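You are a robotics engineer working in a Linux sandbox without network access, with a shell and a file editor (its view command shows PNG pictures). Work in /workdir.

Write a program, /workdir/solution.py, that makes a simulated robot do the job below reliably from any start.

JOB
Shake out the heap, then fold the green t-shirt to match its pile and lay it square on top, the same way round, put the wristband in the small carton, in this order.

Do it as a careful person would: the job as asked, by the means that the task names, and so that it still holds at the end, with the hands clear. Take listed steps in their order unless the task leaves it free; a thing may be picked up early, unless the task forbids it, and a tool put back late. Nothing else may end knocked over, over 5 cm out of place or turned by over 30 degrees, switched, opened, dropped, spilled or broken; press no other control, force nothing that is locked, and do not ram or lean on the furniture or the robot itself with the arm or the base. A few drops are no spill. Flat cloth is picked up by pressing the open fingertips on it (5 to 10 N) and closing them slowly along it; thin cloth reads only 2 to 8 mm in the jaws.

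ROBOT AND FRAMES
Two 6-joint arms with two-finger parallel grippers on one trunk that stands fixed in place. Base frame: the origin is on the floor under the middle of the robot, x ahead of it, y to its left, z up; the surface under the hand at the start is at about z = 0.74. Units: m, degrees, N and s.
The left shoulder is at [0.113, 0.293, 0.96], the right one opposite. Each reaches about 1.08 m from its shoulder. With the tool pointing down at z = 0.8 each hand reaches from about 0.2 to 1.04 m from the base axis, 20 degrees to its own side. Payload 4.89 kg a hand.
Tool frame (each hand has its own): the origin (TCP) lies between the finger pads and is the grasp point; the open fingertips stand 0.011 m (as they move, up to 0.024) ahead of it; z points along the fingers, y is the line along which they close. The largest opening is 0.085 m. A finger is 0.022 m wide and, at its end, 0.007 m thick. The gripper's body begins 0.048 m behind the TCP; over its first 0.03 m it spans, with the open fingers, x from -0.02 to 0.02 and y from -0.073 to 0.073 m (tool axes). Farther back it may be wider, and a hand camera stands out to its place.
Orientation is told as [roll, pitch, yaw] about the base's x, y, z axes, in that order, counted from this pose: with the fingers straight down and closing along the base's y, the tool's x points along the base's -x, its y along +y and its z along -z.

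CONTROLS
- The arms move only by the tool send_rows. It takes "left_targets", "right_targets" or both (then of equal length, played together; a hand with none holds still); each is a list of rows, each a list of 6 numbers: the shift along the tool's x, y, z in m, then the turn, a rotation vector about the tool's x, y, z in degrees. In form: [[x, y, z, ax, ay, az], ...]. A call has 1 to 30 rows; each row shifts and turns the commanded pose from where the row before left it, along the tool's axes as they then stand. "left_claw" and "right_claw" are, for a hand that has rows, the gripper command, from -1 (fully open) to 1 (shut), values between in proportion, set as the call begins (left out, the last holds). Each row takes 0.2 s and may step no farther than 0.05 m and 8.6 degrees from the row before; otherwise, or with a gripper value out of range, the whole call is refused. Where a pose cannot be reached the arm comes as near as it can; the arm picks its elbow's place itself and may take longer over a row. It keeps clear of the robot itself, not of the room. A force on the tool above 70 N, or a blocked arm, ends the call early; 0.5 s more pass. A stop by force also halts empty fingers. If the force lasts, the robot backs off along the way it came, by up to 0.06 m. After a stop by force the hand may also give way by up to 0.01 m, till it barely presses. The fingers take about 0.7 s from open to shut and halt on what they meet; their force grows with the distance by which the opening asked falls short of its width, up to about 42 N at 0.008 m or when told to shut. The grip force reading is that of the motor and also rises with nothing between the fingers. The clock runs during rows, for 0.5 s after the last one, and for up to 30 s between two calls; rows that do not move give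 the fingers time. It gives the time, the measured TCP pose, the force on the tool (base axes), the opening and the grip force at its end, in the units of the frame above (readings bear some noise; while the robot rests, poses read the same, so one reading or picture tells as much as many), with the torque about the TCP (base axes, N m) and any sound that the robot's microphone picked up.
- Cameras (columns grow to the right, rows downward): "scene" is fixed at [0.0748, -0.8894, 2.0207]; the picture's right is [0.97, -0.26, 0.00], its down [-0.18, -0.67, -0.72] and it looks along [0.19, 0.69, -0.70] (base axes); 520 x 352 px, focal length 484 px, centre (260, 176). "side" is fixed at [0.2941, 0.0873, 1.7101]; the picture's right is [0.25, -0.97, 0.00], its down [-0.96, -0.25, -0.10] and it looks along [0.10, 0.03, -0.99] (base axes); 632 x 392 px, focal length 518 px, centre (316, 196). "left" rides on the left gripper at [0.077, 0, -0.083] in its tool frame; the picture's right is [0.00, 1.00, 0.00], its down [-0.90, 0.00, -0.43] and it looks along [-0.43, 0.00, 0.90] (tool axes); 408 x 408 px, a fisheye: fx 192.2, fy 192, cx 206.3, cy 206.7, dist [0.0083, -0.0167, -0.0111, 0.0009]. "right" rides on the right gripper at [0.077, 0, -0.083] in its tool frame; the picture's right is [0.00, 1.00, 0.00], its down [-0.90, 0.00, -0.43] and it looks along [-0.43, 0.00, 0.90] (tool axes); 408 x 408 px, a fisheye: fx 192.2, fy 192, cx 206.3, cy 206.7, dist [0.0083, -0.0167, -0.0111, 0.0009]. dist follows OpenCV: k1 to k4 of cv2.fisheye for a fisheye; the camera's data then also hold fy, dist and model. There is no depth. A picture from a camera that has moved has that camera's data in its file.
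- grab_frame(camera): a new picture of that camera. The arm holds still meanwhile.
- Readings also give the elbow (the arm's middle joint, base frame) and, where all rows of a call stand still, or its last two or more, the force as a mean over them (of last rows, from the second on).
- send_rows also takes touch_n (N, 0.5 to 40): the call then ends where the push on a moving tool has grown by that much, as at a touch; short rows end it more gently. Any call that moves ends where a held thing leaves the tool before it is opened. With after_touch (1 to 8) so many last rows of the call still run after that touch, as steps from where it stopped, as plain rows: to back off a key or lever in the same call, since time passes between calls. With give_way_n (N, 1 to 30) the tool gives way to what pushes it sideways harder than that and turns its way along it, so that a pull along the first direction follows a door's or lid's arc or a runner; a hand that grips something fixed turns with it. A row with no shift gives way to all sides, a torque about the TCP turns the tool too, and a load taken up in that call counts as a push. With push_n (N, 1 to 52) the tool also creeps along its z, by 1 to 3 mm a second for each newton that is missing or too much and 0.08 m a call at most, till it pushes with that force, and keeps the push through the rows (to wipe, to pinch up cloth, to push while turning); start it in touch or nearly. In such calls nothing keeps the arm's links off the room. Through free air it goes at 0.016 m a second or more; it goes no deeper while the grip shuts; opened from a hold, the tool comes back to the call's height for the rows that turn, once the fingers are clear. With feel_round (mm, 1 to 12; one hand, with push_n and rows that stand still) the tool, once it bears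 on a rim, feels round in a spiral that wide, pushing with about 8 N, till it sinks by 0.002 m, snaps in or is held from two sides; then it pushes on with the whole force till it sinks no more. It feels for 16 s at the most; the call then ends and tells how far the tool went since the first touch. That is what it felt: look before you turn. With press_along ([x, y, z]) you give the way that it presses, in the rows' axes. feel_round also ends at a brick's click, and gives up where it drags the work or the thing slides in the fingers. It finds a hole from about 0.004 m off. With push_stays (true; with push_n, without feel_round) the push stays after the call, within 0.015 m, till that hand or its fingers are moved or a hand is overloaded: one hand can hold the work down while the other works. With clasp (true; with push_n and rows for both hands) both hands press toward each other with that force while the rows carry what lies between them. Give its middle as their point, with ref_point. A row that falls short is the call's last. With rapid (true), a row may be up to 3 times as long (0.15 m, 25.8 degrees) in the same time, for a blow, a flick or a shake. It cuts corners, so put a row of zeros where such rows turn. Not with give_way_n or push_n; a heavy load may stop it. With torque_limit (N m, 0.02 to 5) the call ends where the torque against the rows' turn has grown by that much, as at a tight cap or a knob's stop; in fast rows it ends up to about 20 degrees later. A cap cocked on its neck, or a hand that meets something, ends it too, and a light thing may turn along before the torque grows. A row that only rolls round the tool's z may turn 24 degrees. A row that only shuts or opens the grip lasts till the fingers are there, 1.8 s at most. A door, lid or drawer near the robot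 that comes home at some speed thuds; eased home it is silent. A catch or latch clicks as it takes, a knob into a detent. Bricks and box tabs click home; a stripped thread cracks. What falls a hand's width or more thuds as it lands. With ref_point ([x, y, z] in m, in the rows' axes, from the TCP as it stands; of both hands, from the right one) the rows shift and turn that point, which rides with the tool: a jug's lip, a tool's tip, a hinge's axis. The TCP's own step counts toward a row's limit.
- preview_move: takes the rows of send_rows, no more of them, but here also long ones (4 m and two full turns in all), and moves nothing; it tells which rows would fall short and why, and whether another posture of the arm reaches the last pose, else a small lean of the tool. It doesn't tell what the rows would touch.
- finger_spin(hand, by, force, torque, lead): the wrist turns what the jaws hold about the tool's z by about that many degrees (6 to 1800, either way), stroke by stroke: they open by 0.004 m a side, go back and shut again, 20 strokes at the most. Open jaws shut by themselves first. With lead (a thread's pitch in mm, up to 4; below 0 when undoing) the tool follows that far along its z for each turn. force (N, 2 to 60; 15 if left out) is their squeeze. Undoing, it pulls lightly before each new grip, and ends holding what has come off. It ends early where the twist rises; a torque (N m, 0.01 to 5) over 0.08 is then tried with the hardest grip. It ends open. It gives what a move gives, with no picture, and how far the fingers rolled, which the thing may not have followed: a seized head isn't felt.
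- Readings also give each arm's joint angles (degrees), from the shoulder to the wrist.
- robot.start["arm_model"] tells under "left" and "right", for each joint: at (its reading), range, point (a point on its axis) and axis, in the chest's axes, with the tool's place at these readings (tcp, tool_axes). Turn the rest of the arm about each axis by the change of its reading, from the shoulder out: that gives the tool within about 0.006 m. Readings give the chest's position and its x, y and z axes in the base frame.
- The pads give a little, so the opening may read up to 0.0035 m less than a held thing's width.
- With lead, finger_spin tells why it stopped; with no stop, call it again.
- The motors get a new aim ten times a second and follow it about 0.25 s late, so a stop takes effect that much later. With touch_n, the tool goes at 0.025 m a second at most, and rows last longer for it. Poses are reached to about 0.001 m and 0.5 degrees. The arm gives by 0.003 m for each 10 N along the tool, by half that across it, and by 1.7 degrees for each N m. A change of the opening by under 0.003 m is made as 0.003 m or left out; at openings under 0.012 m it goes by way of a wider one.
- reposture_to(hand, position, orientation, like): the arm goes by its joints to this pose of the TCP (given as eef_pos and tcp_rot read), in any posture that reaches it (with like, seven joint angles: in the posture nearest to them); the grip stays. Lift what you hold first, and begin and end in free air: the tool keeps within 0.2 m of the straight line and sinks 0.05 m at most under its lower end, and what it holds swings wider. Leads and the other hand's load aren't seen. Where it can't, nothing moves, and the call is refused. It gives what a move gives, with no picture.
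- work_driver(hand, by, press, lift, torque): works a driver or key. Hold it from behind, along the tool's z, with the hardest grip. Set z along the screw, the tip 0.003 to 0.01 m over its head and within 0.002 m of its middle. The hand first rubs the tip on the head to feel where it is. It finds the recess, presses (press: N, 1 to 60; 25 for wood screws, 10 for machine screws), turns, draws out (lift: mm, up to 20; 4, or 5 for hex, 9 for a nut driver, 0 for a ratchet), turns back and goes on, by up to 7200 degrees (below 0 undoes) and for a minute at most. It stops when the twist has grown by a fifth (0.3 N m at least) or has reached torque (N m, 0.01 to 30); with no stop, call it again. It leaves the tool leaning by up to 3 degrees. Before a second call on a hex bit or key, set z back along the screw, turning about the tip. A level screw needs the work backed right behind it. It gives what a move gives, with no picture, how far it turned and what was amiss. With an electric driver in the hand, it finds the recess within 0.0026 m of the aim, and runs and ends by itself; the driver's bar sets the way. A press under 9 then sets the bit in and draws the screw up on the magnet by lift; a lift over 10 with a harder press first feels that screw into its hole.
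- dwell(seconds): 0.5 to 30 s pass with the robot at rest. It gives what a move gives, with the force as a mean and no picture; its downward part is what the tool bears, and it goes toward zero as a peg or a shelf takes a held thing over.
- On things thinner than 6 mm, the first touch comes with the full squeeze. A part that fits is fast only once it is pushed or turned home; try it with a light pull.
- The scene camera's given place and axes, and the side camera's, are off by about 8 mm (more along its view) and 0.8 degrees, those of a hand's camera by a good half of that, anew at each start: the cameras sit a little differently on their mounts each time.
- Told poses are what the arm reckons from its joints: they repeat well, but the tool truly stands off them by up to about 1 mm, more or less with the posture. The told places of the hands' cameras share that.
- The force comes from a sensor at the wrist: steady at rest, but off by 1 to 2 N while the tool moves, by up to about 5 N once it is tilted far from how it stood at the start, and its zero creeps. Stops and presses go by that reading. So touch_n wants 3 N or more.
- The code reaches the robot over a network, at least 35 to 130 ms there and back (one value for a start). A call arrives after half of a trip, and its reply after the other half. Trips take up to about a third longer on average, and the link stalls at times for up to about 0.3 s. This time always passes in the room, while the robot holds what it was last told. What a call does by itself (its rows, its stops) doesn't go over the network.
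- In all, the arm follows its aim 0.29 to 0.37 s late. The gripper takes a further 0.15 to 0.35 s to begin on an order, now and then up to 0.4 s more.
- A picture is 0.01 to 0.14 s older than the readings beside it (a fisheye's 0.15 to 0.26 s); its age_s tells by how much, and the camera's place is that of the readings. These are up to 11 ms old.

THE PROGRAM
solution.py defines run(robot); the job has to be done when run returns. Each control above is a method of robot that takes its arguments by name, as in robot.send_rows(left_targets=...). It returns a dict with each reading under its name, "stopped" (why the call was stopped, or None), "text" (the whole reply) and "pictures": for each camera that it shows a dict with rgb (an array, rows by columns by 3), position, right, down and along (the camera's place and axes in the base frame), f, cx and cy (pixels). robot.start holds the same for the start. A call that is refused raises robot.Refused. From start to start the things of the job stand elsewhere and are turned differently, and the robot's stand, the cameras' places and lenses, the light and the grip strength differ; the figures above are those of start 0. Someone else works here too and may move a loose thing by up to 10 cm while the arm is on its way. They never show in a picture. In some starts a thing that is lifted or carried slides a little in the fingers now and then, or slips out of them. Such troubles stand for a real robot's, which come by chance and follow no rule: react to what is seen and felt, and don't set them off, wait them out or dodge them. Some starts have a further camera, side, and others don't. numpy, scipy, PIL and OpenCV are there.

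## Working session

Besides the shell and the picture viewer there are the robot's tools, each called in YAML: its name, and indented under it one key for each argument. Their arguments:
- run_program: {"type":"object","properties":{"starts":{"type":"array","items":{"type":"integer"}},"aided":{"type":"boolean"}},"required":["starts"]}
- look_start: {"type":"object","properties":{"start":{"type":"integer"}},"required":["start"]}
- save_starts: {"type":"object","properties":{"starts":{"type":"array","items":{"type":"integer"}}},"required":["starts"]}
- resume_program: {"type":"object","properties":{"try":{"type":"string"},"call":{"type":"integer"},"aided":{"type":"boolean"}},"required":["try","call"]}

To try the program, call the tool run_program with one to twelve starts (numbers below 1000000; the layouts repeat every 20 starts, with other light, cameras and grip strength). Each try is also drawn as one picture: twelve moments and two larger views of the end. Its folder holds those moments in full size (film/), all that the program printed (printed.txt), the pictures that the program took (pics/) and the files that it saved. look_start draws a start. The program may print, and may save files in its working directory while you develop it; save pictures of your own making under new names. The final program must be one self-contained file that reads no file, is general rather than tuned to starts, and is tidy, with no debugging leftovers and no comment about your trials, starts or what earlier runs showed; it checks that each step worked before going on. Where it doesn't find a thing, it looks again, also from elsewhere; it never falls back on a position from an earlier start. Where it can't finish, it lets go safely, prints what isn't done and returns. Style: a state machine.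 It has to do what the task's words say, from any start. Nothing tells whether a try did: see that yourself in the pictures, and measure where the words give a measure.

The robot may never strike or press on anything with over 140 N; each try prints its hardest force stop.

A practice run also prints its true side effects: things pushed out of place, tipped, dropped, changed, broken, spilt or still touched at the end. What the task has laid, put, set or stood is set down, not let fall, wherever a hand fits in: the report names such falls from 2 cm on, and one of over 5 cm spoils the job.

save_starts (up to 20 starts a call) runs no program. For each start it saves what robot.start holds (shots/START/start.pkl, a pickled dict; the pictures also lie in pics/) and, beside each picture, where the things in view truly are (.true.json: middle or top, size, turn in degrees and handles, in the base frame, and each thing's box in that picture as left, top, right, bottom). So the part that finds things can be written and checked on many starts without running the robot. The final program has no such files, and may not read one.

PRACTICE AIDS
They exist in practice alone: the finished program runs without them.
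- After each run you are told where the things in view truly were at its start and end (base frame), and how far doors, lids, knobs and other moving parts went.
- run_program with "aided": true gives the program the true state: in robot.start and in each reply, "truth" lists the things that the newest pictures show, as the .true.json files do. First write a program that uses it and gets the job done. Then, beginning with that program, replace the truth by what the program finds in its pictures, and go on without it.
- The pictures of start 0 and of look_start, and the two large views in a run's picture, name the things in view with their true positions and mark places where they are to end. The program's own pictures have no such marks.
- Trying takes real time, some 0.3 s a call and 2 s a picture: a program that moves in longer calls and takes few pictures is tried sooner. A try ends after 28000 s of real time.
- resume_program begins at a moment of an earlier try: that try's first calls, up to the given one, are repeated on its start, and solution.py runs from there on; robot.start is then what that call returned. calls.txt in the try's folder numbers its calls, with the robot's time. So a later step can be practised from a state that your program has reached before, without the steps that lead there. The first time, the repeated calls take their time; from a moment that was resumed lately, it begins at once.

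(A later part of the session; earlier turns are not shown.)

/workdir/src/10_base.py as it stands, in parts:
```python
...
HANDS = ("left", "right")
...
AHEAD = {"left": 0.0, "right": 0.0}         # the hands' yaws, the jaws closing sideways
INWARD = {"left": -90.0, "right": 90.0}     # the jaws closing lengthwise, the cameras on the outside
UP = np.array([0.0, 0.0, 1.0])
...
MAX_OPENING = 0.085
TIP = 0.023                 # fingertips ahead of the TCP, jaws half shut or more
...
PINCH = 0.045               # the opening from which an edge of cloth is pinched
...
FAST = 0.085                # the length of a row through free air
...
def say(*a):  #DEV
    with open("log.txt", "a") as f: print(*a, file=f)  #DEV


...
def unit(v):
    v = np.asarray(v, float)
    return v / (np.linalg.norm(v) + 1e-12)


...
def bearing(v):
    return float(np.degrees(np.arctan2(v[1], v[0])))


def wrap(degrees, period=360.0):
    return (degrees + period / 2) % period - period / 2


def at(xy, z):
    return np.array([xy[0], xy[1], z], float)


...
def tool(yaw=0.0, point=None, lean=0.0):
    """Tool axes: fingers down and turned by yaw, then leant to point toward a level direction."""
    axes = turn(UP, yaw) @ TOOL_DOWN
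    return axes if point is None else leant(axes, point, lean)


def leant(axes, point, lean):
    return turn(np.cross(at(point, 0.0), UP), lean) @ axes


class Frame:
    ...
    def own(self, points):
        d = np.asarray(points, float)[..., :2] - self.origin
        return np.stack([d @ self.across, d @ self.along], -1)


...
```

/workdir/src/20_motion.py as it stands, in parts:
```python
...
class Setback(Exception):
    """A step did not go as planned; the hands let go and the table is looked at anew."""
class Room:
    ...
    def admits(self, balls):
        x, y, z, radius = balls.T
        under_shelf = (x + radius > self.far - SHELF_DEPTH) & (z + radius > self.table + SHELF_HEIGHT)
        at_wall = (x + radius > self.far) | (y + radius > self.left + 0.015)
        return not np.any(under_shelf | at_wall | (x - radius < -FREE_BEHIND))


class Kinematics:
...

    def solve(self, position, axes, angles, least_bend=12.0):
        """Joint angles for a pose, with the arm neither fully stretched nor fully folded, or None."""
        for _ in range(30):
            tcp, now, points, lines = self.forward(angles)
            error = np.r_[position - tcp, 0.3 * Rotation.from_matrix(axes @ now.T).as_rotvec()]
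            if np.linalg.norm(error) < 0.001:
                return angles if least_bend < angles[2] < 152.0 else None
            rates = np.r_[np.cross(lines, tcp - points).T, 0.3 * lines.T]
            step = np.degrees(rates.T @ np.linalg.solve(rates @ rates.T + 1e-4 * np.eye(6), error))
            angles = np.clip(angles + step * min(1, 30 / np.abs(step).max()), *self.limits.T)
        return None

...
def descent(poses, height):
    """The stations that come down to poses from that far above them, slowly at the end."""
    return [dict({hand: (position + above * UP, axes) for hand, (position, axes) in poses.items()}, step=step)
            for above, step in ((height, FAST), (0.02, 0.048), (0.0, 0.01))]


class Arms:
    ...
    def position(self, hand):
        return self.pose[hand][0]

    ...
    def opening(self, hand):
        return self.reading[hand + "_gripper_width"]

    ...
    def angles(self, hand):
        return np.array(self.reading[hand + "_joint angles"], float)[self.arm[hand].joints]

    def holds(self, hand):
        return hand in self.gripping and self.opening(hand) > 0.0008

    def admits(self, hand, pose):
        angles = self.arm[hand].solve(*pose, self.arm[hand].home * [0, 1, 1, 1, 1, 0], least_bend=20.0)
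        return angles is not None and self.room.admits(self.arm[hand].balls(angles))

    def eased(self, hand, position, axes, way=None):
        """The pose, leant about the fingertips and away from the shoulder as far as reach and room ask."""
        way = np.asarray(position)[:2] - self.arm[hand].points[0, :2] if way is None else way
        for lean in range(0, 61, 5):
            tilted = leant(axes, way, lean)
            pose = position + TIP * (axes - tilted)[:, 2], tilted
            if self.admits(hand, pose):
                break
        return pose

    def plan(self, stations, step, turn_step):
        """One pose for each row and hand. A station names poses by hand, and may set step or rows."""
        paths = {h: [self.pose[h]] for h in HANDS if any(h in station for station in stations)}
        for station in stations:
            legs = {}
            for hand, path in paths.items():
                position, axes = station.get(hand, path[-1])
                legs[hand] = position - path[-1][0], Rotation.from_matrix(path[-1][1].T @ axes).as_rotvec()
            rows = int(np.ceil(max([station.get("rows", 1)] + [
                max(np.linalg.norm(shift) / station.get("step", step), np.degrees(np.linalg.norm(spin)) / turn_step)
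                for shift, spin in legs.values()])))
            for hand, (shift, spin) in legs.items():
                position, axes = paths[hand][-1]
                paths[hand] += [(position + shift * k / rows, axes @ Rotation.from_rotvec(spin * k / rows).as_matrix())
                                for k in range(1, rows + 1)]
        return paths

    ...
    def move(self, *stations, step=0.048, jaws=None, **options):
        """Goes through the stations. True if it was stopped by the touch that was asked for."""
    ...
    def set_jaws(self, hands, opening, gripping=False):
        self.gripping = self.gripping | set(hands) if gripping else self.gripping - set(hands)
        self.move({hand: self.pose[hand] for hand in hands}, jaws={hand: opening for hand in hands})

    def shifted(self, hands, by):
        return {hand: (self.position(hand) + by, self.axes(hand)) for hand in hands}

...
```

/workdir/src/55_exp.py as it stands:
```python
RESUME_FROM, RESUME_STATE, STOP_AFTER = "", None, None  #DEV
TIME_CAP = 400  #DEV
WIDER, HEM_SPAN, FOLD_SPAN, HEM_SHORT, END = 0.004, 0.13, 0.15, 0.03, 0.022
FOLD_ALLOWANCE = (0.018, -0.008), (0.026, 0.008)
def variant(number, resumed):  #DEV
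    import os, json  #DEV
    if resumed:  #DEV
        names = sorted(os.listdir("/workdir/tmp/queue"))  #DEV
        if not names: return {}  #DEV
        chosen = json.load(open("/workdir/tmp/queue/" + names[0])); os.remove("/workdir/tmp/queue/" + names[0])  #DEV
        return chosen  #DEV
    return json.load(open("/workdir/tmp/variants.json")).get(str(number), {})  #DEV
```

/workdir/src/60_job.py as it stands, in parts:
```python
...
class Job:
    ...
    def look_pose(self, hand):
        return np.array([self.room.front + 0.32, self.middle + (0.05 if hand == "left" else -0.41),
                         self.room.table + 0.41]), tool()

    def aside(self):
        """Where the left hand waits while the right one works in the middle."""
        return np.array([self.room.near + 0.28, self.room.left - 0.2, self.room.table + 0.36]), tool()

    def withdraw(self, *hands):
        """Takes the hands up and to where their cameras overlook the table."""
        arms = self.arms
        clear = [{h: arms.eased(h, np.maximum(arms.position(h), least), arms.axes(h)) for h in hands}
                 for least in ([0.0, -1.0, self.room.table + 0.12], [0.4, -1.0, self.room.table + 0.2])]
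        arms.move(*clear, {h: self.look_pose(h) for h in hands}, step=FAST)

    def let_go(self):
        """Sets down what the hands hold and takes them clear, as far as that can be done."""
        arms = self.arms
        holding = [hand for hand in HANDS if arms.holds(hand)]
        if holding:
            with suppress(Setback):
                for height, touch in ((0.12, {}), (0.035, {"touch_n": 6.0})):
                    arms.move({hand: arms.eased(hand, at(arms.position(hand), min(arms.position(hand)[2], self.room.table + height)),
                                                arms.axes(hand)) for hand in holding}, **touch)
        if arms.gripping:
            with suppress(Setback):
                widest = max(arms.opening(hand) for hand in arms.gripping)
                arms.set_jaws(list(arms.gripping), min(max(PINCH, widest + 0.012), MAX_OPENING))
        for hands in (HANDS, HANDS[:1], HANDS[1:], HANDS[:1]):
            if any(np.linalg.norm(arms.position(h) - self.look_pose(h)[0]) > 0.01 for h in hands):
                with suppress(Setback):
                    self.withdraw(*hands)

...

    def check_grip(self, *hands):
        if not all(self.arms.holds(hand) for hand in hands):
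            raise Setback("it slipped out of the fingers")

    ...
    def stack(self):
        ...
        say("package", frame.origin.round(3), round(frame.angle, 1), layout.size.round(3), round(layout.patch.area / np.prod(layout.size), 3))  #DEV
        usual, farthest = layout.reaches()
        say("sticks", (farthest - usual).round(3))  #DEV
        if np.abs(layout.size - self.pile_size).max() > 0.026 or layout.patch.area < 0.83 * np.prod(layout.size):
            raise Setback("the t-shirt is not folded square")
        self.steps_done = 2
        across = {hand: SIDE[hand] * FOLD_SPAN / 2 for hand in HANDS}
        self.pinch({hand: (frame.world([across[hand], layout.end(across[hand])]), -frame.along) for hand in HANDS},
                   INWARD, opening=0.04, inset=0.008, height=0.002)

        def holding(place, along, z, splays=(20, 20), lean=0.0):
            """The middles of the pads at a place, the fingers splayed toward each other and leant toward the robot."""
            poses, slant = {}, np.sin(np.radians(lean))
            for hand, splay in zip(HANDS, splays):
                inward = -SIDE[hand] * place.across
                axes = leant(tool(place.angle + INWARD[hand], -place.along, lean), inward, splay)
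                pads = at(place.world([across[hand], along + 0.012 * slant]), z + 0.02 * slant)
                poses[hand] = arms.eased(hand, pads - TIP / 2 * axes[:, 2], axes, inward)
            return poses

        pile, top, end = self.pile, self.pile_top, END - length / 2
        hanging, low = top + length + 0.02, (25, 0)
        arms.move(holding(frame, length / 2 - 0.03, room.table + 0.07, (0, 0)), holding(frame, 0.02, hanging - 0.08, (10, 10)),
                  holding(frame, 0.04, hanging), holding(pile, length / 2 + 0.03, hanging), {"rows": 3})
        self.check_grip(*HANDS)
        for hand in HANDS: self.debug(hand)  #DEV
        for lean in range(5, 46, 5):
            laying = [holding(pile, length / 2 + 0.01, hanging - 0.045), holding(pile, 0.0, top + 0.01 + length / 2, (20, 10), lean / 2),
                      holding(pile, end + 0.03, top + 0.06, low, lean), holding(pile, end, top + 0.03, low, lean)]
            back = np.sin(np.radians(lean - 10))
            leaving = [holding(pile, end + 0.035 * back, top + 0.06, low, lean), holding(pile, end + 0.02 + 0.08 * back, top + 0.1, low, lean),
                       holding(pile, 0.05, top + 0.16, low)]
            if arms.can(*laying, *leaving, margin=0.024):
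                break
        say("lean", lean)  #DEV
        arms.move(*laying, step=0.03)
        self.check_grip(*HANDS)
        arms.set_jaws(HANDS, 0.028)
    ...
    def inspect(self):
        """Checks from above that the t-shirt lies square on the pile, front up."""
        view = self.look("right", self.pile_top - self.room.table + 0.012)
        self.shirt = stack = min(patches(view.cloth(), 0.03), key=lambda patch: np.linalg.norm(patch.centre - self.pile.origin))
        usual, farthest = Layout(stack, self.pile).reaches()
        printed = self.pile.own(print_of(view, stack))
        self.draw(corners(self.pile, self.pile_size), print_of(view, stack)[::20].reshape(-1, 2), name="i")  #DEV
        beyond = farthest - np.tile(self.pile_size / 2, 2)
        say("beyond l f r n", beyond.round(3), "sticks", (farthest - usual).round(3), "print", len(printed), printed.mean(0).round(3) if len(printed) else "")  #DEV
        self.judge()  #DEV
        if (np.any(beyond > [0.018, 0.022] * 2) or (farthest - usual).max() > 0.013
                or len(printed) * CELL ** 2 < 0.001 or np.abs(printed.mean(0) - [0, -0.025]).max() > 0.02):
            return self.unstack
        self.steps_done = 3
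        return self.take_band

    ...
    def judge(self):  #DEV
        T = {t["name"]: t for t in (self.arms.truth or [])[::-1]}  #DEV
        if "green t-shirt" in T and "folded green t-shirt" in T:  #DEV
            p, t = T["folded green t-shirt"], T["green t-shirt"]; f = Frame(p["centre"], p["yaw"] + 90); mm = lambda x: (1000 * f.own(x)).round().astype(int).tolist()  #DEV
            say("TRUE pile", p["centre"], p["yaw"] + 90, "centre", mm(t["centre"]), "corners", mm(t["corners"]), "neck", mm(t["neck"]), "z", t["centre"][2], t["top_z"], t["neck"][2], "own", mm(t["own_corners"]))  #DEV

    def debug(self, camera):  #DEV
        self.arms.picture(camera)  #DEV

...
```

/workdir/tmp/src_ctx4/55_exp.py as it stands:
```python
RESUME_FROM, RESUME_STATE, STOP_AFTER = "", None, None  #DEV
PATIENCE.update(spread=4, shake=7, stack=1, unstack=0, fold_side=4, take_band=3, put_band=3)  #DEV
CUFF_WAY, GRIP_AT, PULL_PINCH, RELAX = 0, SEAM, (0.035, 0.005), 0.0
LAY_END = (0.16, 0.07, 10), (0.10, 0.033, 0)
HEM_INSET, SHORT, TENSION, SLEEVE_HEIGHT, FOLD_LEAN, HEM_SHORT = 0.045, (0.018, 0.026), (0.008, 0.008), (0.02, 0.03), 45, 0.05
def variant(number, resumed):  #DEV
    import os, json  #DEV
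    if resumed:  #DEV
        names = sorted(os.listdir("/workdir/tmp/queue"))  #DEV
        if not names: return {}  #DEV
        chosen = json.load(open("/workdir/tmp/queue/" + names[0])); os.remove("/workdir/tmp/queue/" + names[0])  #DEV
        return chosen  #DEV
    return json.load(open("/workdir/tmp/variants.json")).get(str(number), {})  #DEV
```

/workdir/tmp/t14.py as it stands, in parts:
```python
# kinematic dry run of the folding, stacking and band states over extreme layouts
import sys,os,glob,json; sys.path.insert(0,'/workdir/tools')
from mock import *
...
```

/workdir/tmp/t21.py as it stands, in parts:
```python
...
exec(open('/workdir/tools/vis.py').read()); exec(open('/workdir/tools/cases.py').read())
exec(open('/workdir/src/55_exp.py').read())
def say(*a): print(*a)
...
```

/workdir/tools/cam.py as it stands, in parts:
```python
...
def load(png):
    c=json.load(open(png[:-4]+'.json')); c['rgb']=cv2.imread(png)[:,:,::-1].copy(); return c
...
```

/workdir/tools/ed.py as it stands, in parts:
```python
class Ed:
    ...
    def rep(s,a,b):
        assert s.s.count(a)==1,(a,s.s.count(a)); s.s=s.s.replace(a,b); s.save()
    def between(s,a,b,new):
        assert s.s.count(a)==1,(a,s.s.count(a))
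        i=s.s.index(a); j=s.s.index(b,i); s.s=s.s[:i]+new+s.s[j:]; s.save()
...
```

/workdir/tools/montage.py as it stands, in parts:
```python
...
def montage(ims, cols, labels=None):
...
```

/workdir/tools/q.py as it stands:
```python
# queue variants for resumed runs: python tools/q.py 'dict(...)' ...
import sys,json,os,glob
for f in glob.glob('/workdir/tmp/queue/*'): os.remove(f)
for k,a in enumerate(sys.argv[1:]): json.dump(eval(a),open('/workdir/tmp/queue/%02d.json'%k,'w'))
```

```bash
cd /workdir; cp -r src tmp/src_022; cat > tmp/e.py <<'EOF'
import sys; sys.path.insert(0,'/workdir/tools')
from ed import Ed
e=Ed('20_motion.py')
e.rep("def solve(self, position, axes, angles, least_bend=12.0):","def solve(self, position, axes, angles, bends=(12.0, 162.0)):")
e.rep("return angles if least_bend < angles[2] < 152.0 else None","return angles if bends[0] < angles[2] < bends[1] else None")
e.rep("least_bend=20.0)","bends=(20.0, 157.0))")
e.rep("self.opening(hand) > 0.0008","self.opening(hand) > 0.00015")
e.between("    def eased(","    def plan(",'''    def eased(self, hand, position, axes, way=None, headroom=(0.0,)):
        """The pose, leant about the fingertips along the way from the shoulder as far as reach and room ask."""
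        way = self.outward(hand, position) if way is None else way
        for lean in sorted(range(-30, 61, 5), key=lambda lean: abs(lean - 1)):
            tilted = leant(axes, way, lean)
            place = position + TIP * (axes - tilted)[:, 2]
            if all(self.admits(hand, (place + above * UP, tilted)) for above in headroom):
                return place, tilted
        return position, axes

    def outward(self, hand, point):
        return unit(np.asarray(point)[:2] - self.arm[hand].points[0, :2])

''')
e=Ed('60_job.py')
e.between("    def aside(self):","    def withdraw(",'''    def aside(self, hand="left"):
        """Where a hand waits while the other one works in the middle."""
        y = self.room.left - 0.2 if hand == "left" else self.middle - 0.55
        return np.array([self.room.near + 0.28, y, self.room.table + 0.36]), tool()

''')
e.between("    def let_go(self):","    def check_grip(",'''    def set_down(self, hands):
        """Carries what the hands hold, clear of the other things, to the middle of the table and lowers it there."""
        arms, room = self.arms, self.room
        empty = [hand for hand in HANDS if hand not in hands]
        if empty:
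            arms.set_jaws(empty, PINCH)
            arms.move(arms.shifted(empty, 0.06 * UP), {hand: self.aside(hand) for hand in empty}, step=FAST)
        centre = np.mean([arms.position(hand) for hand in hands], 0)
        grips = {hand: (arms.position(hand) - centre, arms.axes(hand)) for hand in hands}
        stations = [{hand: arms.eased(hand, [room.front + x, y, room.table + z] + offset, axes)
                     for hand, (offset, axes) in grips.items()}
                    for x, y, z in ((0.25, centre[1], 0.5), (0.25, self.middle, 0.5), (0.4, self.middle, 0.1), (0.4, self.middle, 0.035))]
        arms.move(*stations[:3])
        arms.move(stations[3], touch_n=6.0)

    def let_go(self):
        """Sets down what the hands hold and takes them clear, as far as that can be done."""
        arms = self.arms
        for _ in range(2):
            with suppress(Setback):
                if any(arms.holds(hand) for hand in HANDS):
                    self.set_down([hand for hand in HANDS if arms.holds(hand)])
                break
        if arms.gripping:
            with suppress(Setback):
                widest = max(arms.opening(hand) for hand in arms.gripping)
                arms.set_jaws(list(arms.gripping), min(max(PINCH, widest + 0.012), MAX_OPENING))
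        for hands in (HANDS, HANDS[:1], HANDS[1:], HANDS[:1]):
            if any(np.linalg.norm(arms.position(h) - self.look_pose(h)[0]) > 0.01 for h in hands):
                with suppress(Setback):
                    self.withdraw(*hands)

    def pinch_poses(self, grips, yaws, inset=0.005, height=0.0, lean=0.0):
        """A grip is a point of the cloth's edge and the direction into the cloth; the jaws close along it."""
        poses = {}
        for hand, (point, inward) in grips.items():
            axes = tool(yaws[hand] + wrap(bearing(inward) - 90 - yaws[hand], 180), inward, lean)
            outward = self.arms.outward(hand, point)
            sideways = outward - (outward @ inward) * inward
            poses[hand] = self.arms.eased(hand, at(point + inset * inward, self.room.table + height) - TIP * axes[:, 2], axes,
                                          sideways if np.linalg.norm(sideways) > 0.5 else outward, (0.0, 0.11))
        return poses

    def pinch(self, grips, yaws=AHEAD, opening=0.035, inset=0.005, height=0.0, lean=0.0, least=0.001):
        """Pinches edges of the cloth, and tries once more, further in, with a hand that has got too little."""
        arms = self.arms
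        for attempt in range(2):
            poses = self.pinch_poses(grips, yaws, inset + 0.01 * attempt, height, lean)
            arms.move(*descent(poses, 0.04 if attempt else 0.11), jaws={hand: opening for hand in grips})
            arms.set_jaws(grips, 0.0, gripping=True)
            grips = {hand: grip for hand, grip in grips.items() if arms.opening(hand) < least}
            if not grips:
                return
            arms.set_jaws(grips, 0.012)
            arms.move(arms.shifted(grips, 0.04 * UP))
        raise Setback("the cloth was missed")

''')
e.rep('''                   INWARD, opening=0.04, inset=0.008, height=0.002)
''','''                   INWARD, **FOLD_PINCH)
''')
e.rep('''        for hand in HANDS: self.debug(hand)  #DEV
''','''        for hand in HANDS: self.debug(hand)  #DEV
        T = [t for t in arms.truth or [] if t["name"] == "green t-shirt"]  #DEV
        if T: say("HANG", (1000 * pile.own(T[0]["own_corners"] + [T[0]["neck"]])[:, 0]).round(), (1000 * (hanging - np.array(T[0]["own_corners"] + [T[0]["neck"]])[:, 2])).round())  #DEV
        if STOP_AFTER == "hang": arms.gripping = set(); self.let_go = lambda: 0; return None  #DEV
''')
e.rep('''        self.judge()  #DEV
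''','''        self.judge()  #DEV
        if STOP_AFTER == "inspect": return None  #DEV
''')
e=Ed('55_exp.py')
e.rep("FOLD_ALLOWANCE =","FOLD_PINCH = dict(opening=0.04, inset=0.008, height=0.002)\nFOLD_ALLOWANCE =")
EOF
python tmp/e.py; python tools/build.py; python tmp/t14.py | cut -c1-200; python tools/q.py 'dict(RESUME_FROM="022_start7/ck_085",STOP_AFTER="hang")' 'dict(RESUME_FROM="022_start7/ck_085",STOP_AFTER="hang",FOLD_PINCH=dict(opening=0.045, inset=0.012, height=0.005,lean=15))' 'dict(RESUME_FROM="022_start7/ck_085",STOP_AFTER="hang",FOLD_PINCH=dict(opening=0.045, inset=0.012, height=0.009,lean=30))' 'dict(RESUME_FROM="022_start7/ck_085",STOP_AFTER="hang",FOLD_PINCH=dict(opening=0.045, inset=0.002, height=0.004,lean=15))'; ls runs/022_start7/ck_08*
```

```text
1243 lines
[np.float64(0.04)] (40, 2, [0.56, 0.01, 1.15]) 0.18 -0.04 (0.35, -0.429) 3 0 ok ["hands ('left', 'right')", "hands ('right', 'left')", 'lean 25']
[np.float64(0.04)] (41, 2, [0.56, 0.01, 1.15]) 0.18 -0.04 (0.363, -0.447) 7 0 ok ["hands ('left', 'right')", "hands ('right', 'left')", 'lean 25']
[np.float64(0.04)] (41, 2, [0.56, 0.0, 1.15]) 0.23 -0.045 (0.41, -0.46) 7 0 ok ["hands ('left', 'right')", "hands ('right', 'left')", 'lean 10']
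[np.float64(0.04)] (41, 2, [0.56, 0.01, 1.15]) 0.18 -0.04 (0.365, -0.44) -5 0 ok ["hands ('left', 'right')", "hands ('right', 'left')", 'lean 20']
[np.float64(0.04)] (41, 2, [0.56, 0.01, 1.15]) 0.18 -0.04 (0.365, -0.44) 10 0 ok ["hands ('left', 'right')", "hands ('right', 'left')", 'lean 25']
[np.float64(0.04)] (40, 2, [0.56, 0.04, 1.15]) 0.23 -0.01 (0.44, -0.42) 26 0 ok ["hands ('left', 'right')", "hands ('right', 'left')", 'lean 5']
[np.float64(0.04)] (41, 2, [0.56, 0.01, 1.15]) 0.23 -0.04 (0.445, -0.455) -8 0 ok ["hands ('left', 'right')", "hands ('right', 'left')", 'lean 5']
[np.float64(0.04)] (40, 2, [0.6, 0.01, 1.15]) 0.285 -0.04 (0.475, -0.46) 0 0 ok ["hands ('left', 'right')", "hands ('right', 'left')", 'lean 5']
[np.float64(0.04)] (40, 2, [0.6, 0.11, 1.15]) 0.285 0.055 (0.475, -0.35) 0 0 ok ["hands ('left', 'right')", "hands ('right', 'left')", 'lean 5']
[np.float64(0.032)] (11, 3, [0.43, -0.01, 0.83]) 0.285 0.055 (0.475, -0.35) 0 5 ok ["hands ('left', 'right')", "hands ('right', 'left')", 'lean 5']
[np.float64(0.025)] (23, 3, [0.74, -0.06, 0.82]) 0.285 -0.04 (0.475, -0.46) 0 -5 ok ["hands ('left', 'right')", "hands ('right', 'left')", 'lean 5']
runs/022_start7/ck_085.pkl
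```

resume_program:
  try: "022_start7"
  call: 85
  aided: true

```text
start 7: the program ran to its end; ended at 177 s after 10 calls; force stops 0; side effects: club tee is still touched; picture: runs/023_start7/film.png
truly, at the start (base frame, m): green t-shirt middle [0.474, -0.02, 0.775], its own corners (two of the hem, then the upper outer ends) [[0.393, -0.015, 0.742], [0.469, 0.003, 0.741], [0.491, -0.118, 0.741], [0.413, 0.053, 0.743]], the middle of its top edge [0.565, -0.073, 0.741], 17% lying open; wristband middle [0.341, 0.287, 0.765], turned -93.0 degrees; band carton top [0.465, 0.31, 0.744], turned -95.0 degrees; small carton middle [0.465, 0.31, 0.765], turned -95.0 degrees
truly, at the end (base frame, m): green t-shirt middle [0.573, -0.366, 0.926], its own corners (two of the hem, then the upper outer ends) [[0.552, -0.358, 0.812], [0.592, -0.399, 0.818], [0.551, -0.355, 0.869], [0.563, -0.344, 0.911]], the middle of its top edge [0.615, -0.361, 0.8], 8% lying open; wristband middle [0.341, 0.287, 0.765], turned -93.0 degrees; band carton top [0.465, 0.31, 0.744], turned -95.0 degrees; folded green t-shirt middle [0.436, -0.425, 0.771], turned -64.0 degrees; folded green t-shirt middle [0.443, -0.417, 0.75], turned -67.0 degrees
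Not done: laying it on its pile; putting the wristband in the carton
```

resume_program:
  try: "022_start7"
  call: 85
  aided: true

```text
start 7: the program ran to its end; ended at 177 s after 10 calls; force stops 0; side effects: club tee is still touched; picture: runs/024_start7/film.png
truly, at the start (base frame, m): green t-shirt middle [0.474, -0.02, 0.775], its own corners (two of the hem, then the upper outer ends) [[0.393, -0.015, 0.742], [0.469, 0.003, 0.741], [0.491, -0.118, 0.741], [0.413, 0.053, 0.743]], the middle of its top edge [0.565, -0.073, 0.741], 17% lying open; wristband middle [0.341, 0.287, 0.765], turned -93.0 degrees; band carton top [0.465, 0.31, 0.744], turned -95.0 degrees; small carton middle [0.465, 0.31, 0.765], turned -95.0 degrees
truly, at the end (base frame, m): green t-shirt middle [0.573, -0.364, 0.932], its own corners (two of the hem, then the upper outer ends) [[0.555, -0.359, 0.82], [0.592, -0.396, 0.817], [0.551, -0.352, 0.871], [0.561, -0.343, 0.921]], the middle of its top edge [0.609, -0.358, 0.807], 7% lying open; wristband middle [0.341, 0.287, 0.765], turned -93.0 degrees; band carton top [0.465, 0.31, 0.744], turned -95.0 degrees; folded green t-shirt middle [0.436, -0.425, 0.771], turned -64.0 degrees; folded green t-shirt middle [0.443, -0.417, 0.75], turned -67.0 degrees
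Not done: laying it on its pile; putting the wristband in the carton
```

resume_program:
  try: "022_start7"
  call: 85
  aided: true

```text
start 7: the program ran to its end; ended at 176 s after 10 calls; force stops 0; side effects: club tee is still touched; picture: runs/025_start7/film.png
truly, at the start (base frame, m): green t-shirt middle [0.474, -0.02, 0.775], its own corners (two of the hem, then the upper outer ends) [[0.393, -0.015, 0.742], [0.469, 0.003, 0.741], [0.491, -0.118, 0.741], [0.413, 0.053, 0.743]], the middle of its top edge [0.565, -0.073, 0.741], 17% lying open; wristband middle [0.341, 0.287, 0.765], turned -93.0 degrees; band carton top [0.465, 0.31, 0.744], turned -95.0 degrees; small carton middle [0.465, 0.31, 0.765], turned -95.0 degrees
truly, at the end (base frame, m): green t-shirt middle [0.574, -0.364, 0.929], its own corners (two of the hem, then the upper outer ends) [[0.551, -0.363, 0.818], [0.587, -0.393, 0.817], [0.553, -0.347, 0.868], [0.563, -0.337, 0.92]], the middle of its top edge [0.612, -0.356, 0.805], 8% lying open; wristband middle [0.341, 0.287, 0.765], turned -93.0 degrees; band carton top [0.465, 0.31, 0.744], turned -95.0 degrees; folded green t-shirt middle [0.436, -0.425, 0.771], turned -64.0 degrees; folded green t-shirt middle [0.443, -0.417, 0.75], turned -67.0 degrees
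Not done: laying it on its pile; putting the wristband in the carton
```

resume_program:
  try: "022_start7"
  call: 85
  aided: true

```text
start 7: the program ran to its end; ended at 176 s after 10 calls; force stops 0; side effects: club tee is still touched; picture: runs/026_start7/film.png
truly, at the start (base frame, m): green t-shirt middle [0.474, -0.02, 0.775], its own corners (two of the hem, then the upper outer ends) [[0.393, -0.015, 0.742], [0.469, 0.003, 0.741], [0.491, -0.118, 0.741], [0.413, 0.053, 0.743]], the middle of its top edge [0.565, -0.073, 0.741], 17% lying open; wristband middle [0.341, 0.287, 0.765], turned -93.0 degrees; band carton top [0.465, 0.31, 0.744], turned -95.0 degrees; small carton middle [0.465, 0.31, 0.765], turned -95.0 degrees
truly, at the end (base frame, m): green t-shirt middle [0.573, -0.365, 0.926], its own corners (two of the hem, then the upper outer ends) [[0.551, -0.352, 0.811], [0.589, -0.392, 0.817], [0.552, -0.358, 0.867], [0.558, -0.345, 0.914]], the middle of its top edge [0.613, -0.358, 0.802], 8% lying open; wristband middle [0.341, 0.287, 0.765], turned -93.0 degrees; band carton top [0.465, 0.31, 0.744], turned -95.0 degrees; folded green t-shirt middle [0.436, -0.425, 0.771], turned -64.0 degrees; folded green t-shirt middle [0.443, -0.417, 0.75], turned -67.0 degrees
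Not done: laying it on its pile; putting the wristband in the carton
```

```bash
cd /workdir; for d in $(ls -d runs/* | tail -4); do echo $d; grep -h "^variant\|^package\|^HANG\|SETBACK" $d/log.txt | cut -c1-200; grep "^    #" $d/log.txt | sed -n 2,6p | cut -c1-170; done
```

```text
runs/023_start7
variant {'RESUME_FROM': '022_start7/ck_085', 'STOP_AFTER': 'hang'}
package [ 0.416 -0.028] 4.2 [0.208 0.236] 0.897
HANG [ 15. -38.  18.  24. -12.] [224. 218. 167. 125. 236.]
    #5 t168.2 r12 l [0.52, 0.053, 0.77] [0, 0, -86] w41.7 F[-1, 0, 13] r [0.525, -0.097, 0.769] [0, 0, 94] w41.7 F[-1, -1, 14] 
    #6 t169.9 r27 l [0.52, 0.053, 0.772] [0, 0, -86] w6.0 F[-4, 1, 19] r [0.525, -0.096, 0.771] [0, 0, 94] w6.3 F[-1, 1, 19] 
    #7 t175.4 r66 l [0.543, -0.292, 1.046] [0, -20, -67] w5.1 F[0, 0, 0] r [0.606, -0.437, 1.047] [0, -20, 113] w5.7 F[0, 1, -1] 
runs/024_start7
variant {'RESUME_FROM': '022_start7/ck_085', 'STOP_AFTER': 'hang', 'FOLD_PINCH': {'opening': 0.045, 'inset': 0.012, 'height': 0.005, 'lean': 15}}
package [ 0.416 -0.028] 4.2 [0.208 0.235] 0.902
HANG [ 13. -35.  21.  26.  -7.] [215. 218. 164. 114. 228.]
    #5 t168.1 r12 l [0.52, 0.054, 0.768] [-15, 0, -86] w45.6 F[0, 0, 2] r [0.527, -0.098, 0.768] [15, 0, 94] w45.6 F[1, 0, 4] 
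    #6 t170.3 r33 l [0.52, 0.054, 0.77] [-15, 0, -86] w9.3 F[-2, 0, 9] r [0.527, -0.097, 0.77] [15, 0, 94] w7.2 F[-2, 1, 11] 
    #7 t175.8 r80 l [0.543, -0.292, 1.045] [0, -20, -67] w7.2 F[0, 0, 0] r [0.605, -0.438, 1.046] [0, -20, 113] w6.3 F[1, 1, -1] 
runs/025_start7
variant {'RESUME_FROM': '022_start7/ck_085', 'STOP_AFTER': 'hang', 'FOLD_PINCH': {'opening': 0.045, 'inset': 0.012, 'height': 0.009, 'lean': 30}}
package [ 0.415 -0.028] 4.2 [0.208 0.235] 0.901
HANG [ 11. -31.  25.  30.  -7.] [217. 218. 167. 115. 230.]
    #5 t167.5 r13 l [0.528, 0.055, 0.771] [-30, 0, -86] w46.5 F[3, 1, 2] r [0.534, -0.096, 0.769] [29, 0, 94] w46.5 F[3, 2, 6] 
    #6 t169.7 r27 l [0.526, 0.055, 0.77] [-30, 0, -86] w7.2 F[-1, 1, 1] r [0.531, -0.096, 0.768] [30, 0, 94] w8.4 F[0, 2, 5] 
    #7 t174.7 r59 l [0.543, -0.292, 1.046] [0, -20, -67] w6.9 F[0, 1, 0] r [0.605, -0.438, 1.046] [0, -20, 113] w7.2 F[0, 1, -1] 
runs/026_start7
variant {'RESUME_FROM': '022_start7/ck_085', 'STOP_AFTER': 'hang', 'FOLD_PINCH': {'opening': 0.045, 'inset': 0.002, 'height': 0.004, 'lean': 15}}
package [ 0.416 -0.028] 4.2 [0.208 0.235] 0.902
HANG [ 21. -30.  15.  25.  -9.] [224. 218. 168. 121. 233.]
    #5 t168.1 r13 l [0.53, 0.055, 0.768] [-15, 0, -86] w45.9 F[1, -1, 3] r [0.538, -0.097, 0.767] [14, 0, 94] w45.9 F[1, 0, 6] 
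    #6 t169.7 r30 l [0.53, 0.055, 0.77] [-15, 0, -86] w6.0 F[-3, 0, 11] r [0.538, -0.096, 0.77] [15, 0, 94] w6.0 F[-1, 2, 14] 
    #7 t175.2 r67 l [0.543, -0.292, 1.046] [0, -20, -67] w5.1 F[0, 0, 0] r [0.605, -0.438, 1.045] [0, -20, 113] w5.1 F[1, 1, -1] 
```

```bash
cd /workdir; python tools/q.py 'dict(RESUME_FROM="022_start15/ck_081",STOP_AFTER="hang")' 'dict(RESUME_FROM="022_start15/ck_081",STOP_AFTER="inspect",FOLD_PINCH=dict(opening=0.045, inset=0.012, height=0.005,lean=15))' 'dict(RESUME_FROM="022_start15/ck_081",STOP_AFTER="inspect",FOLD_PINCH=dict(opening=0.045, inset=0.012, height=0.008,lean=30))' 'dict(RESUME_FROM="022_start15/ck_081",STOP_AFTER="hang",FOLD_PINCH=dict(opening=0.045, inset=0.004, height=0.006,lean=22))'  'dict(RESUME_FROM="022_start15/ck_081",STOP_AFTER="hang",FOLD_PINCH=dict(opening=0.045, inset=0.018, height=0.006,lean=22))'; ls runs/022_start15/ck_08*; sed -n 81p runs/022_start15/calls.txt
```

```text
runs/022_start15/ck_081.pkl
81 149.2 s send_rows
```

resume_program:
  try: "022_start15"
  call: 81
  aided: true

```text
start 15: the program ran to its end; ended at 164 s after 10 calls; force stops 0; side effects: club tee is still touched; picture: runs/027_start15/film.png
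truly, at the start (base frame, m): green t-shirt middle [0.424, -0.02, 0.775], its own corners (two of the hem, then the upper outer ends) [[0.343, -0.015, 0.742], [0.419, 0.003, 0.741], [0.441, -0.118, 0.741], [0.363, 0.053, 0.743]], the middle of its top edge [0.515, -0.073, 0.741], 17% lying open; wristband middle [0.335, 0.302, 0.765], turned -119.0 degrees; band carton top [0.47, 0.353, 0.744], turned -71.0 degrees; small carton middle [0.47, 0.353, 0.765], turned -71.0 degrees
truly, at the end (base frame, m): green t-shirt middle [0.521, -0.456, 0.917], its own corners (two of the hem, then the upper outer ends) [[0.514, -0.424, 0.815], [0.467, -0.527, 0.81], [0.511, -0.47, 0.822], [0.532, -0.487, 0.875]], the middle of its top edge [0.545, -0.426, 0.795], 9% lying open; wristband middle [0.335, 0.302, 0.765], turned -119.0 degrees; band carton top [0.47, 0.353, 0.744], turned -71.0 degrees; folded green t-shirt middle [0.365, -0.432, 0.771], turned -95.0 degrees; folded green t-shirt middle [0.374, -0.434, 0.75], turned -98.0 degrees
Not done: laying it on its pile; putting the wristband in the carton
```

resume_program:
  try: "022_start15"
  call: 81
  aided: true

```text
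start 15: the program ran to its end; ended at 177 s after 16 calls; force stops 0; side effects: none; picture: runs/028_start15/film.png
truly, at the start (base frame, m): green t-shirt middle [0.424, -0.02, 0.775], its own corners (two of the hem, then the upper outer ends) [[0.343, -0.015, 0.742], [0.419, 0.003, 0.741], [0.441, -0.118, 0.741], [0.363, 0.053, 0.743]], the middle of its top edge [0.515, -0.073, 0.741], 17% lying open; wristband middle [0.335, 0.302, 0.765], turned -119.0 degrees; band carton top [0.47, 0.353, 0.744], turned -71.0 degrees; small carton middle [0.47, 0.353, 0.765], turned -71.0 degrees
truly, at the end (base frame, m): green t-shirt middle [0.366, -0.43, 0.796], its own corners (two of the hem, then the upper outer ends) [[0.47, -0.421, 0.791], [0.449, -0.463, 0.786], [0.406, -0.394, 0.8], [0.402, -0.483, 0.805]], the middle of its top edge [0.49, -0.43, 0.775], 27% lying open; wristband middle [0.335, 0.302, 0.765], turned -119.0 degrees; band carton top [0.47, 0.353, 0.744], turned -71.0 degrees; folded green t-shirt middle [0.365, -0.432, 0.771], turned -95.0 degrees; folded green t-shirt middle [0.374, -0.434, 0.75], turned -98.0 degrees
Not done: laying it on its pile; putting the wristband in the carton
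```

resume_program:
  try: "022_start15"
  call: 81
  aided: true

```text
start 15: the program ran to its end; ended at 178 s after 16 calls; force stops 0; side effects: none; picture: runs/029_start15/film.png
truly, at the start (base frame, m): green t-shirt middle [0.424, -0.02, 0.775], its own corners (two of the hem, then the upper outer ends) [[0.343, -0.015, 0.742], [0.419, 0.003, 0.741], [0.441, -0.118, 0.741], [0.363, 0.053, 0.743]], the middle of its top edge [0.515, -0.073, 0.741], 17% lying open; wristband middle [0.335, 0.302, 0.765], turned -119.0 degrees; band carton top [0.47, 0.353, 0.744], turned -71.0 degrees; small carton middle [0.47, 0.353, 0.765], turned -71.0 degrees
truly, at the end (base frame, m): green t-shirt middle [0.368, -0.429, 0.796], its own corners (two of the hem, then the upper outer ends) [[0.466, -0.421, 0.789], [0.451, -0.475, 0.785], [0.413, -0.392, 0.802], [0.399, -0.477, 0.805]], the middle of its top edge [0.492, -0.423, 0.774], 26% lying open; wristband middle [0.335, 0.302, 0.765], turned -119.0 degrees; band carton top [0.47, 0.353, 0.744], turned -71.0 degrees; folded green t-shirt middle [0.365, -0.432, 0.771], turned -95.0 degrees; folded green t-shirt middle [0.374, -0.434, 0.75], turned -98.0 degrees
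Not done: laying it on its pile; putting the wristband in the carton
```

resume_program:
  try: "022_start15"
  call: 81
  aided: true

```text
start 15: the program ran to its end; ended at 165 s after 10 calls; force stops 0; side effects: club tee is still touched; picture: runs/030_start15/film.png
truly, at the start (base frame, m): green t-shirt middle [0.424, -0.02, 0.775], its own corners (two of the hem, then the upper outer ends) [[0.343, -0.015, 0.742], [0.419, 0.003, 0.741], [0.441, -0.118, 0.741], [0.363, 0.053, 0.743]], the middle of its top edge [0.515, -0.073, 0.741], 17% lying open; wristband middle [0.335, 0.302, 0.765], turned -119.0 degrees; band carton top [0.47, 0.353, 0.744], turned -71.0 degrees; small carton middle [0.47, 0.353, 0.765], turned -71.0 degrees
truly, at the end (base frame, m): green t-shirt middle [0.52, -0.455, 0.919], its own corners (two of the hem, then the upper outer ends) [[0.518, -0.407, 0.797], [0.499, -0.507, 0.815], [0.519, -0.423, 0.863], [0.532, -0.504, 0.883]], the middle of its top edge [0.543, -0.444, 0.793], 8% lying open; wristband middle [0.335, 0.302, 0.765], turned -119.0 degrees; band carton top [0.47, 0.353, 0.744], turned -71.0 degrees; folded green t-shirt middle [0.365, -0.432, 0.771], turned -95.0 degrees; folded green t-shirt middle [0.374, -0.434, 0.75], turned -98.0 degrees
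Not done: laying it on its pile; putting the wristband in the carton
```

resume_program:
  try: "022_start15"
  call: 81
  aided: true

```text
start 15: the program ran to its end; ended at 166 s after 10 calls; force stops 0; side effects: club tee is still touched; picture: runs/031_start15/film.png
truly, at the start (base frame, m): green t-shirt middle [0.424, -0.02, 0.775], its own corners (two of the hem, then the upper outer ends) [[0.343, -0.015, 0.742], [0.419, 0.003, 0.741], [0.441, -0.118, 0.741], [0.363, 0.053, 0.743]], the middle of its top edge [0.515, -0.073, 0.741], 17% lying open; wristband middle [0.335, 0.302, 0.765], turned -119.0 degrees; band carton top [0.47, 0.353, 0.744], turned -71.0 degrees; small carton middle [0.47, 0.353, 0.765], turned -71.0 degrees
truly, at the end (base frame, m): green t-shirt middle [0.52, -0.449, 0.935], its own corners (two of the hem, then the upper outer ends) [[0.499, -0.429, 0.828], [0.501, -0.474, 0.829], [0.522, -0.421, 0.9], [0.534, -0.488, 0.904]], the middle of its top edge [0.538, -0.436, 0.804], 7% lying open; wristband middle [0.335, 0.302, 0.765], turned -119.0 degrees; band carton top [0.47, 0.353, 0.744], turned -71.0 degrees; folded green t-shirt middle [0.365, -0.432, 0.771], turned -95.0 degrees; folded green t-shirt middle [0.374, -0.434, 0.75], turned -98.0 degrees
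Not done: laying it on its pile; putting the wristband in the carton
```

```bash
cd /workdir; for d in $(ls -d runs/* | tail -5); do echo $d; grep -h "^variant\|^package\|^HANG\|SETBACK\|^TRUE\|^beyond\|^lean" $d/log.txt | cut -c1-220; grep "^    #" $d/log.txt | sed -n 2,4p | cut -c1-170; done
```

```text
runs/027_start15
variant {'RESUME_FROM': '022_start15/ck_081', 'STOP_AFTER': 'hang'}
package [ 0.418 -0.026] -1.3 [0.199 0.236] 0.928
HANG [ 28. -81. -18. -32.  30.] [222. 227. 215. 162. 242.]
    #5 t155.9 r12 l [0.53, 0.046, 0.769] [0, 0, -91] w41.1 F[-1, 1, 9] r [0.528, -0.105, 0.769] [0, 0, 89] w42.2 F[-3, -1, 14] 
    #6 t157.4 r25 l [0.53, 0.046, 0.771] [0, 0, -91] w4.4 F[-2, -1, 13] r [0.529, -0.104, 0.771] [0, 0, 89] w3.7 F[-3, 0, 20] 
    #7 t162.9 r56 l [0.534, -0.374, 1.046] [0, -24, -98] w4.1 F[0, 0, 0] r [0.511, -0.532, 1.048] [0, -20, 82] w3.3 F[-1, 1, -1] 
runs/028_start15
variant {'RESUME_FROM': '022_start15/ck_081', 'STOP_AFTER': 'inspect', 'FOLD_PINCH': {'opening': 0.045, 'inset': 0.012, 'height': 0.005, 'lean': 15}}
package [ 0.418 -0.026] -1.3 [0.199 0.236] 0.928
HANG [ 17. -16.  32. -37.   8.] [214. 205. 141. 143. 233.]
lean 10
beyond l f r n [ 0.009  0.017 -0.004  0.009] sticks [0.011 0.009 0.001 0.002] print 965 [ 0.006 -0.029]
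TRUE pile [0.365, -0.432, 0.771] -5.0 centre [2, 1] corners [[-82, -112], [-98, 121], [105, 120], [95, -100]] neck [13, 124] z 0.796 0.816 0.775 own [[20, 104], [-24, 86], [41, 38], [-48, 41]]
    #5 t156.8 r15 l [0.531, 0.047, 0.768] [-15, 0, -91] w45.5 F[0, 0, 1] r [0.531, -0.105, 0.768] [14, 0, 89] w45.5 F[0, 0, 6] 
    #6 t158.5 r29 l [0.532, 0.047, 0.771] [-15, 0, -91] w8.9 F[0, 0, 6] r [0.531, -0.105, 0.771] [15, 0, 89] w8.5 F[-3, 1, 13] 
    #7 t163.2 r69 l [0.533, -0.374, 1.045] [0, -25, -98] w7.0 F[0, 0, 0] r [0.511, -0.532, 1.047] [0, -20, 82] w6.3 F[0, 1, -1] 
runs/029_start15
variant {'RESUME_FROM': '022_start15/ck_081', 'STOP_AFTER': 'inspect', 'FOLD_PINCH': {'opening': 0.045, 'inset': 0.012, 'height': 0.008, 'lean': 30}}
package [ 0.418 -0.026] -1.3 [0.199 0.236] 0.928
HANG [ 16. -22.  33. -34.  20.] [213. 211. 148. 138. 236.]
lean 10
beyond l f r n [ 0.008  0.019 -0.003  0.007] sticks [0.012 0.01  0.002 0.004] print 909 [ 0.008 -0.023]
TRUE pile [0.365, -0.432, 0.771] -5.0 centre [3, 3] corners [[-79, -109], [-90, 130], [109, 116], [95, -99]] neck [20, 126] z 0.796 0.818 0.774 own [[20, 100], [-35, 89], [44, 44], [-42, 38]]
    #5 t155.9 r14 l [0.538, 0.046, 0.77] [-30, 0, -91] w46.6 F[3, 1, 7] r [0.538, -0.105, 0.769] [29, 0, 89] w46.2 F[3, 2, 5] 
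    #6 t158.4 r38 l [0.537, 0.046, 0.769] [-30, 0, -92] w8.9 F[0, 0, 4] r [0.536, -0.105, 0.769] [30, 0, 89] w8.1 F[-1, 2, 6] 
    #7 t164.4 r85 l [0.533, -0.374, 1.046] [0, -25, -98] w8.1 F[0, 0, 0] r [0.511, -0.532, 1.048] [-1, -20, 82] w5.9 F[0, 1, -1] 
runs/030_start15
variant {'RESUME_FROM': '022_start15/ck_081', 'STOP_AFTER': 'hang', 'FOLD_PINCH': {'opening': 0.045, 'inset': 0.004, 'height': 0.006, 'lean': 22}}
package [ 0.418 -0.026] -1.3 [0.199 0.236] 0.928
HANG [ 46. -56.  30. -49.  12.] [240. 222. 174. 154. 244.]
    #5 t155.9 r9 l [0.543, 0.046, 0.77] [-22, 0, -91] w45.9 F[1, 1, 6] r [0.543, -0.106, 0.769] [21, 0, 89] w45.9 F[2, 1, 7] 
    #6 t157.6 r20 l [0.542, 0.046, 0.77] [-22, 0, -91] w6.3 F[-2, 0, 9] r [0.541, -0.106, 0.769] [22, 0, 89] w4.8 F[-2, 1, 9] 
    #7 t163.3 r59 l [0.534, -0.374, 1.045] [0, -24, -98] w5.2 F[0, 0, 1] r [0.511, -0.532, 1.047] [0, -20, 82] w3.7 F[-1, 0, -1] 
runs/031_start15
variant {'RESUME_FROM': '022_start15/ck_081', 'STOP_AFTER': 'hang', 'FOLD_PINCH': {'opening': 0.045, 'inset': 0.018, 'height': 0.006, 'lean': 22}}
package [ 0.418 -0.026] -1.3 [0.199 0.236] 0.928
HANG [ 21. -23.  32. -32.  20.] [209. 208. 137. 133. 233.]
    #5 t155.9 r15 l [0.529, 0.047, 0.769] [-22, 0, -91] w46.2 F[1, 2, 5] r [0.529, -0.105, 0.768] [21, 0, 88] w46.2 F[3, -1, 7] 
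    #6 t158.7 r42 l [0.528, 0.047, 0.769] [-22, 0, -91] w10.0 F[-1, -1, 7] r [0.527, -0.105, 0.769] [22, 0, 89] w8.1 F[-3, 1, 11] 
    #7 t164.7 r80 l [0.534, -0.374, 1.045] [0, -24, -98] w8.9 F[0, 0, 0] r [0.511, -0.532, 1.048] [0, -20, 82] w5.9 F[-1, 1, -1] 
```

```bash
cd /workdir
python - <<'EOF'
import cv2,glob,sys
sys.path.insert(0,'tools'); from montage import montage
ims=[]
for r in ('028','029'):
    d=f'runs/{r}_start15'
    ims.append(cv2.resize(cv2.imread(glob.glob(d+'/v*i.png')[0])[200:410,330:540],(560,560),interpolation=cv2.INTER_CUBIC))
    f=sorted(glob.glob(d+'/pics/*right.png'))[-1]; ims.append(cv2.resize(cv2.imread(f)[30:230,104:304],(560,560),interpolation=cv2.INTER_CUBIC))
    im=cv2.imread(d+'/film.png'); ims.append(cv2.resize(im[600:1000,0:640],(560,350)))
cv2.imwrite('tmp/m.png',montage(ims,3))
EOF
python - <<'EOF'
import json,glob
for f in sorted(glob.glob('/workdir/shots/15/pics/*true.json'))[:4]:
    for t in json.load(open(f)) if isinstance(json.load(open(f)),list) else json.load(open(f)).get('things',[]):
        if 'folded' in t['name']: print(f[-25:],t)
EOF
```

```text
(no output)
```

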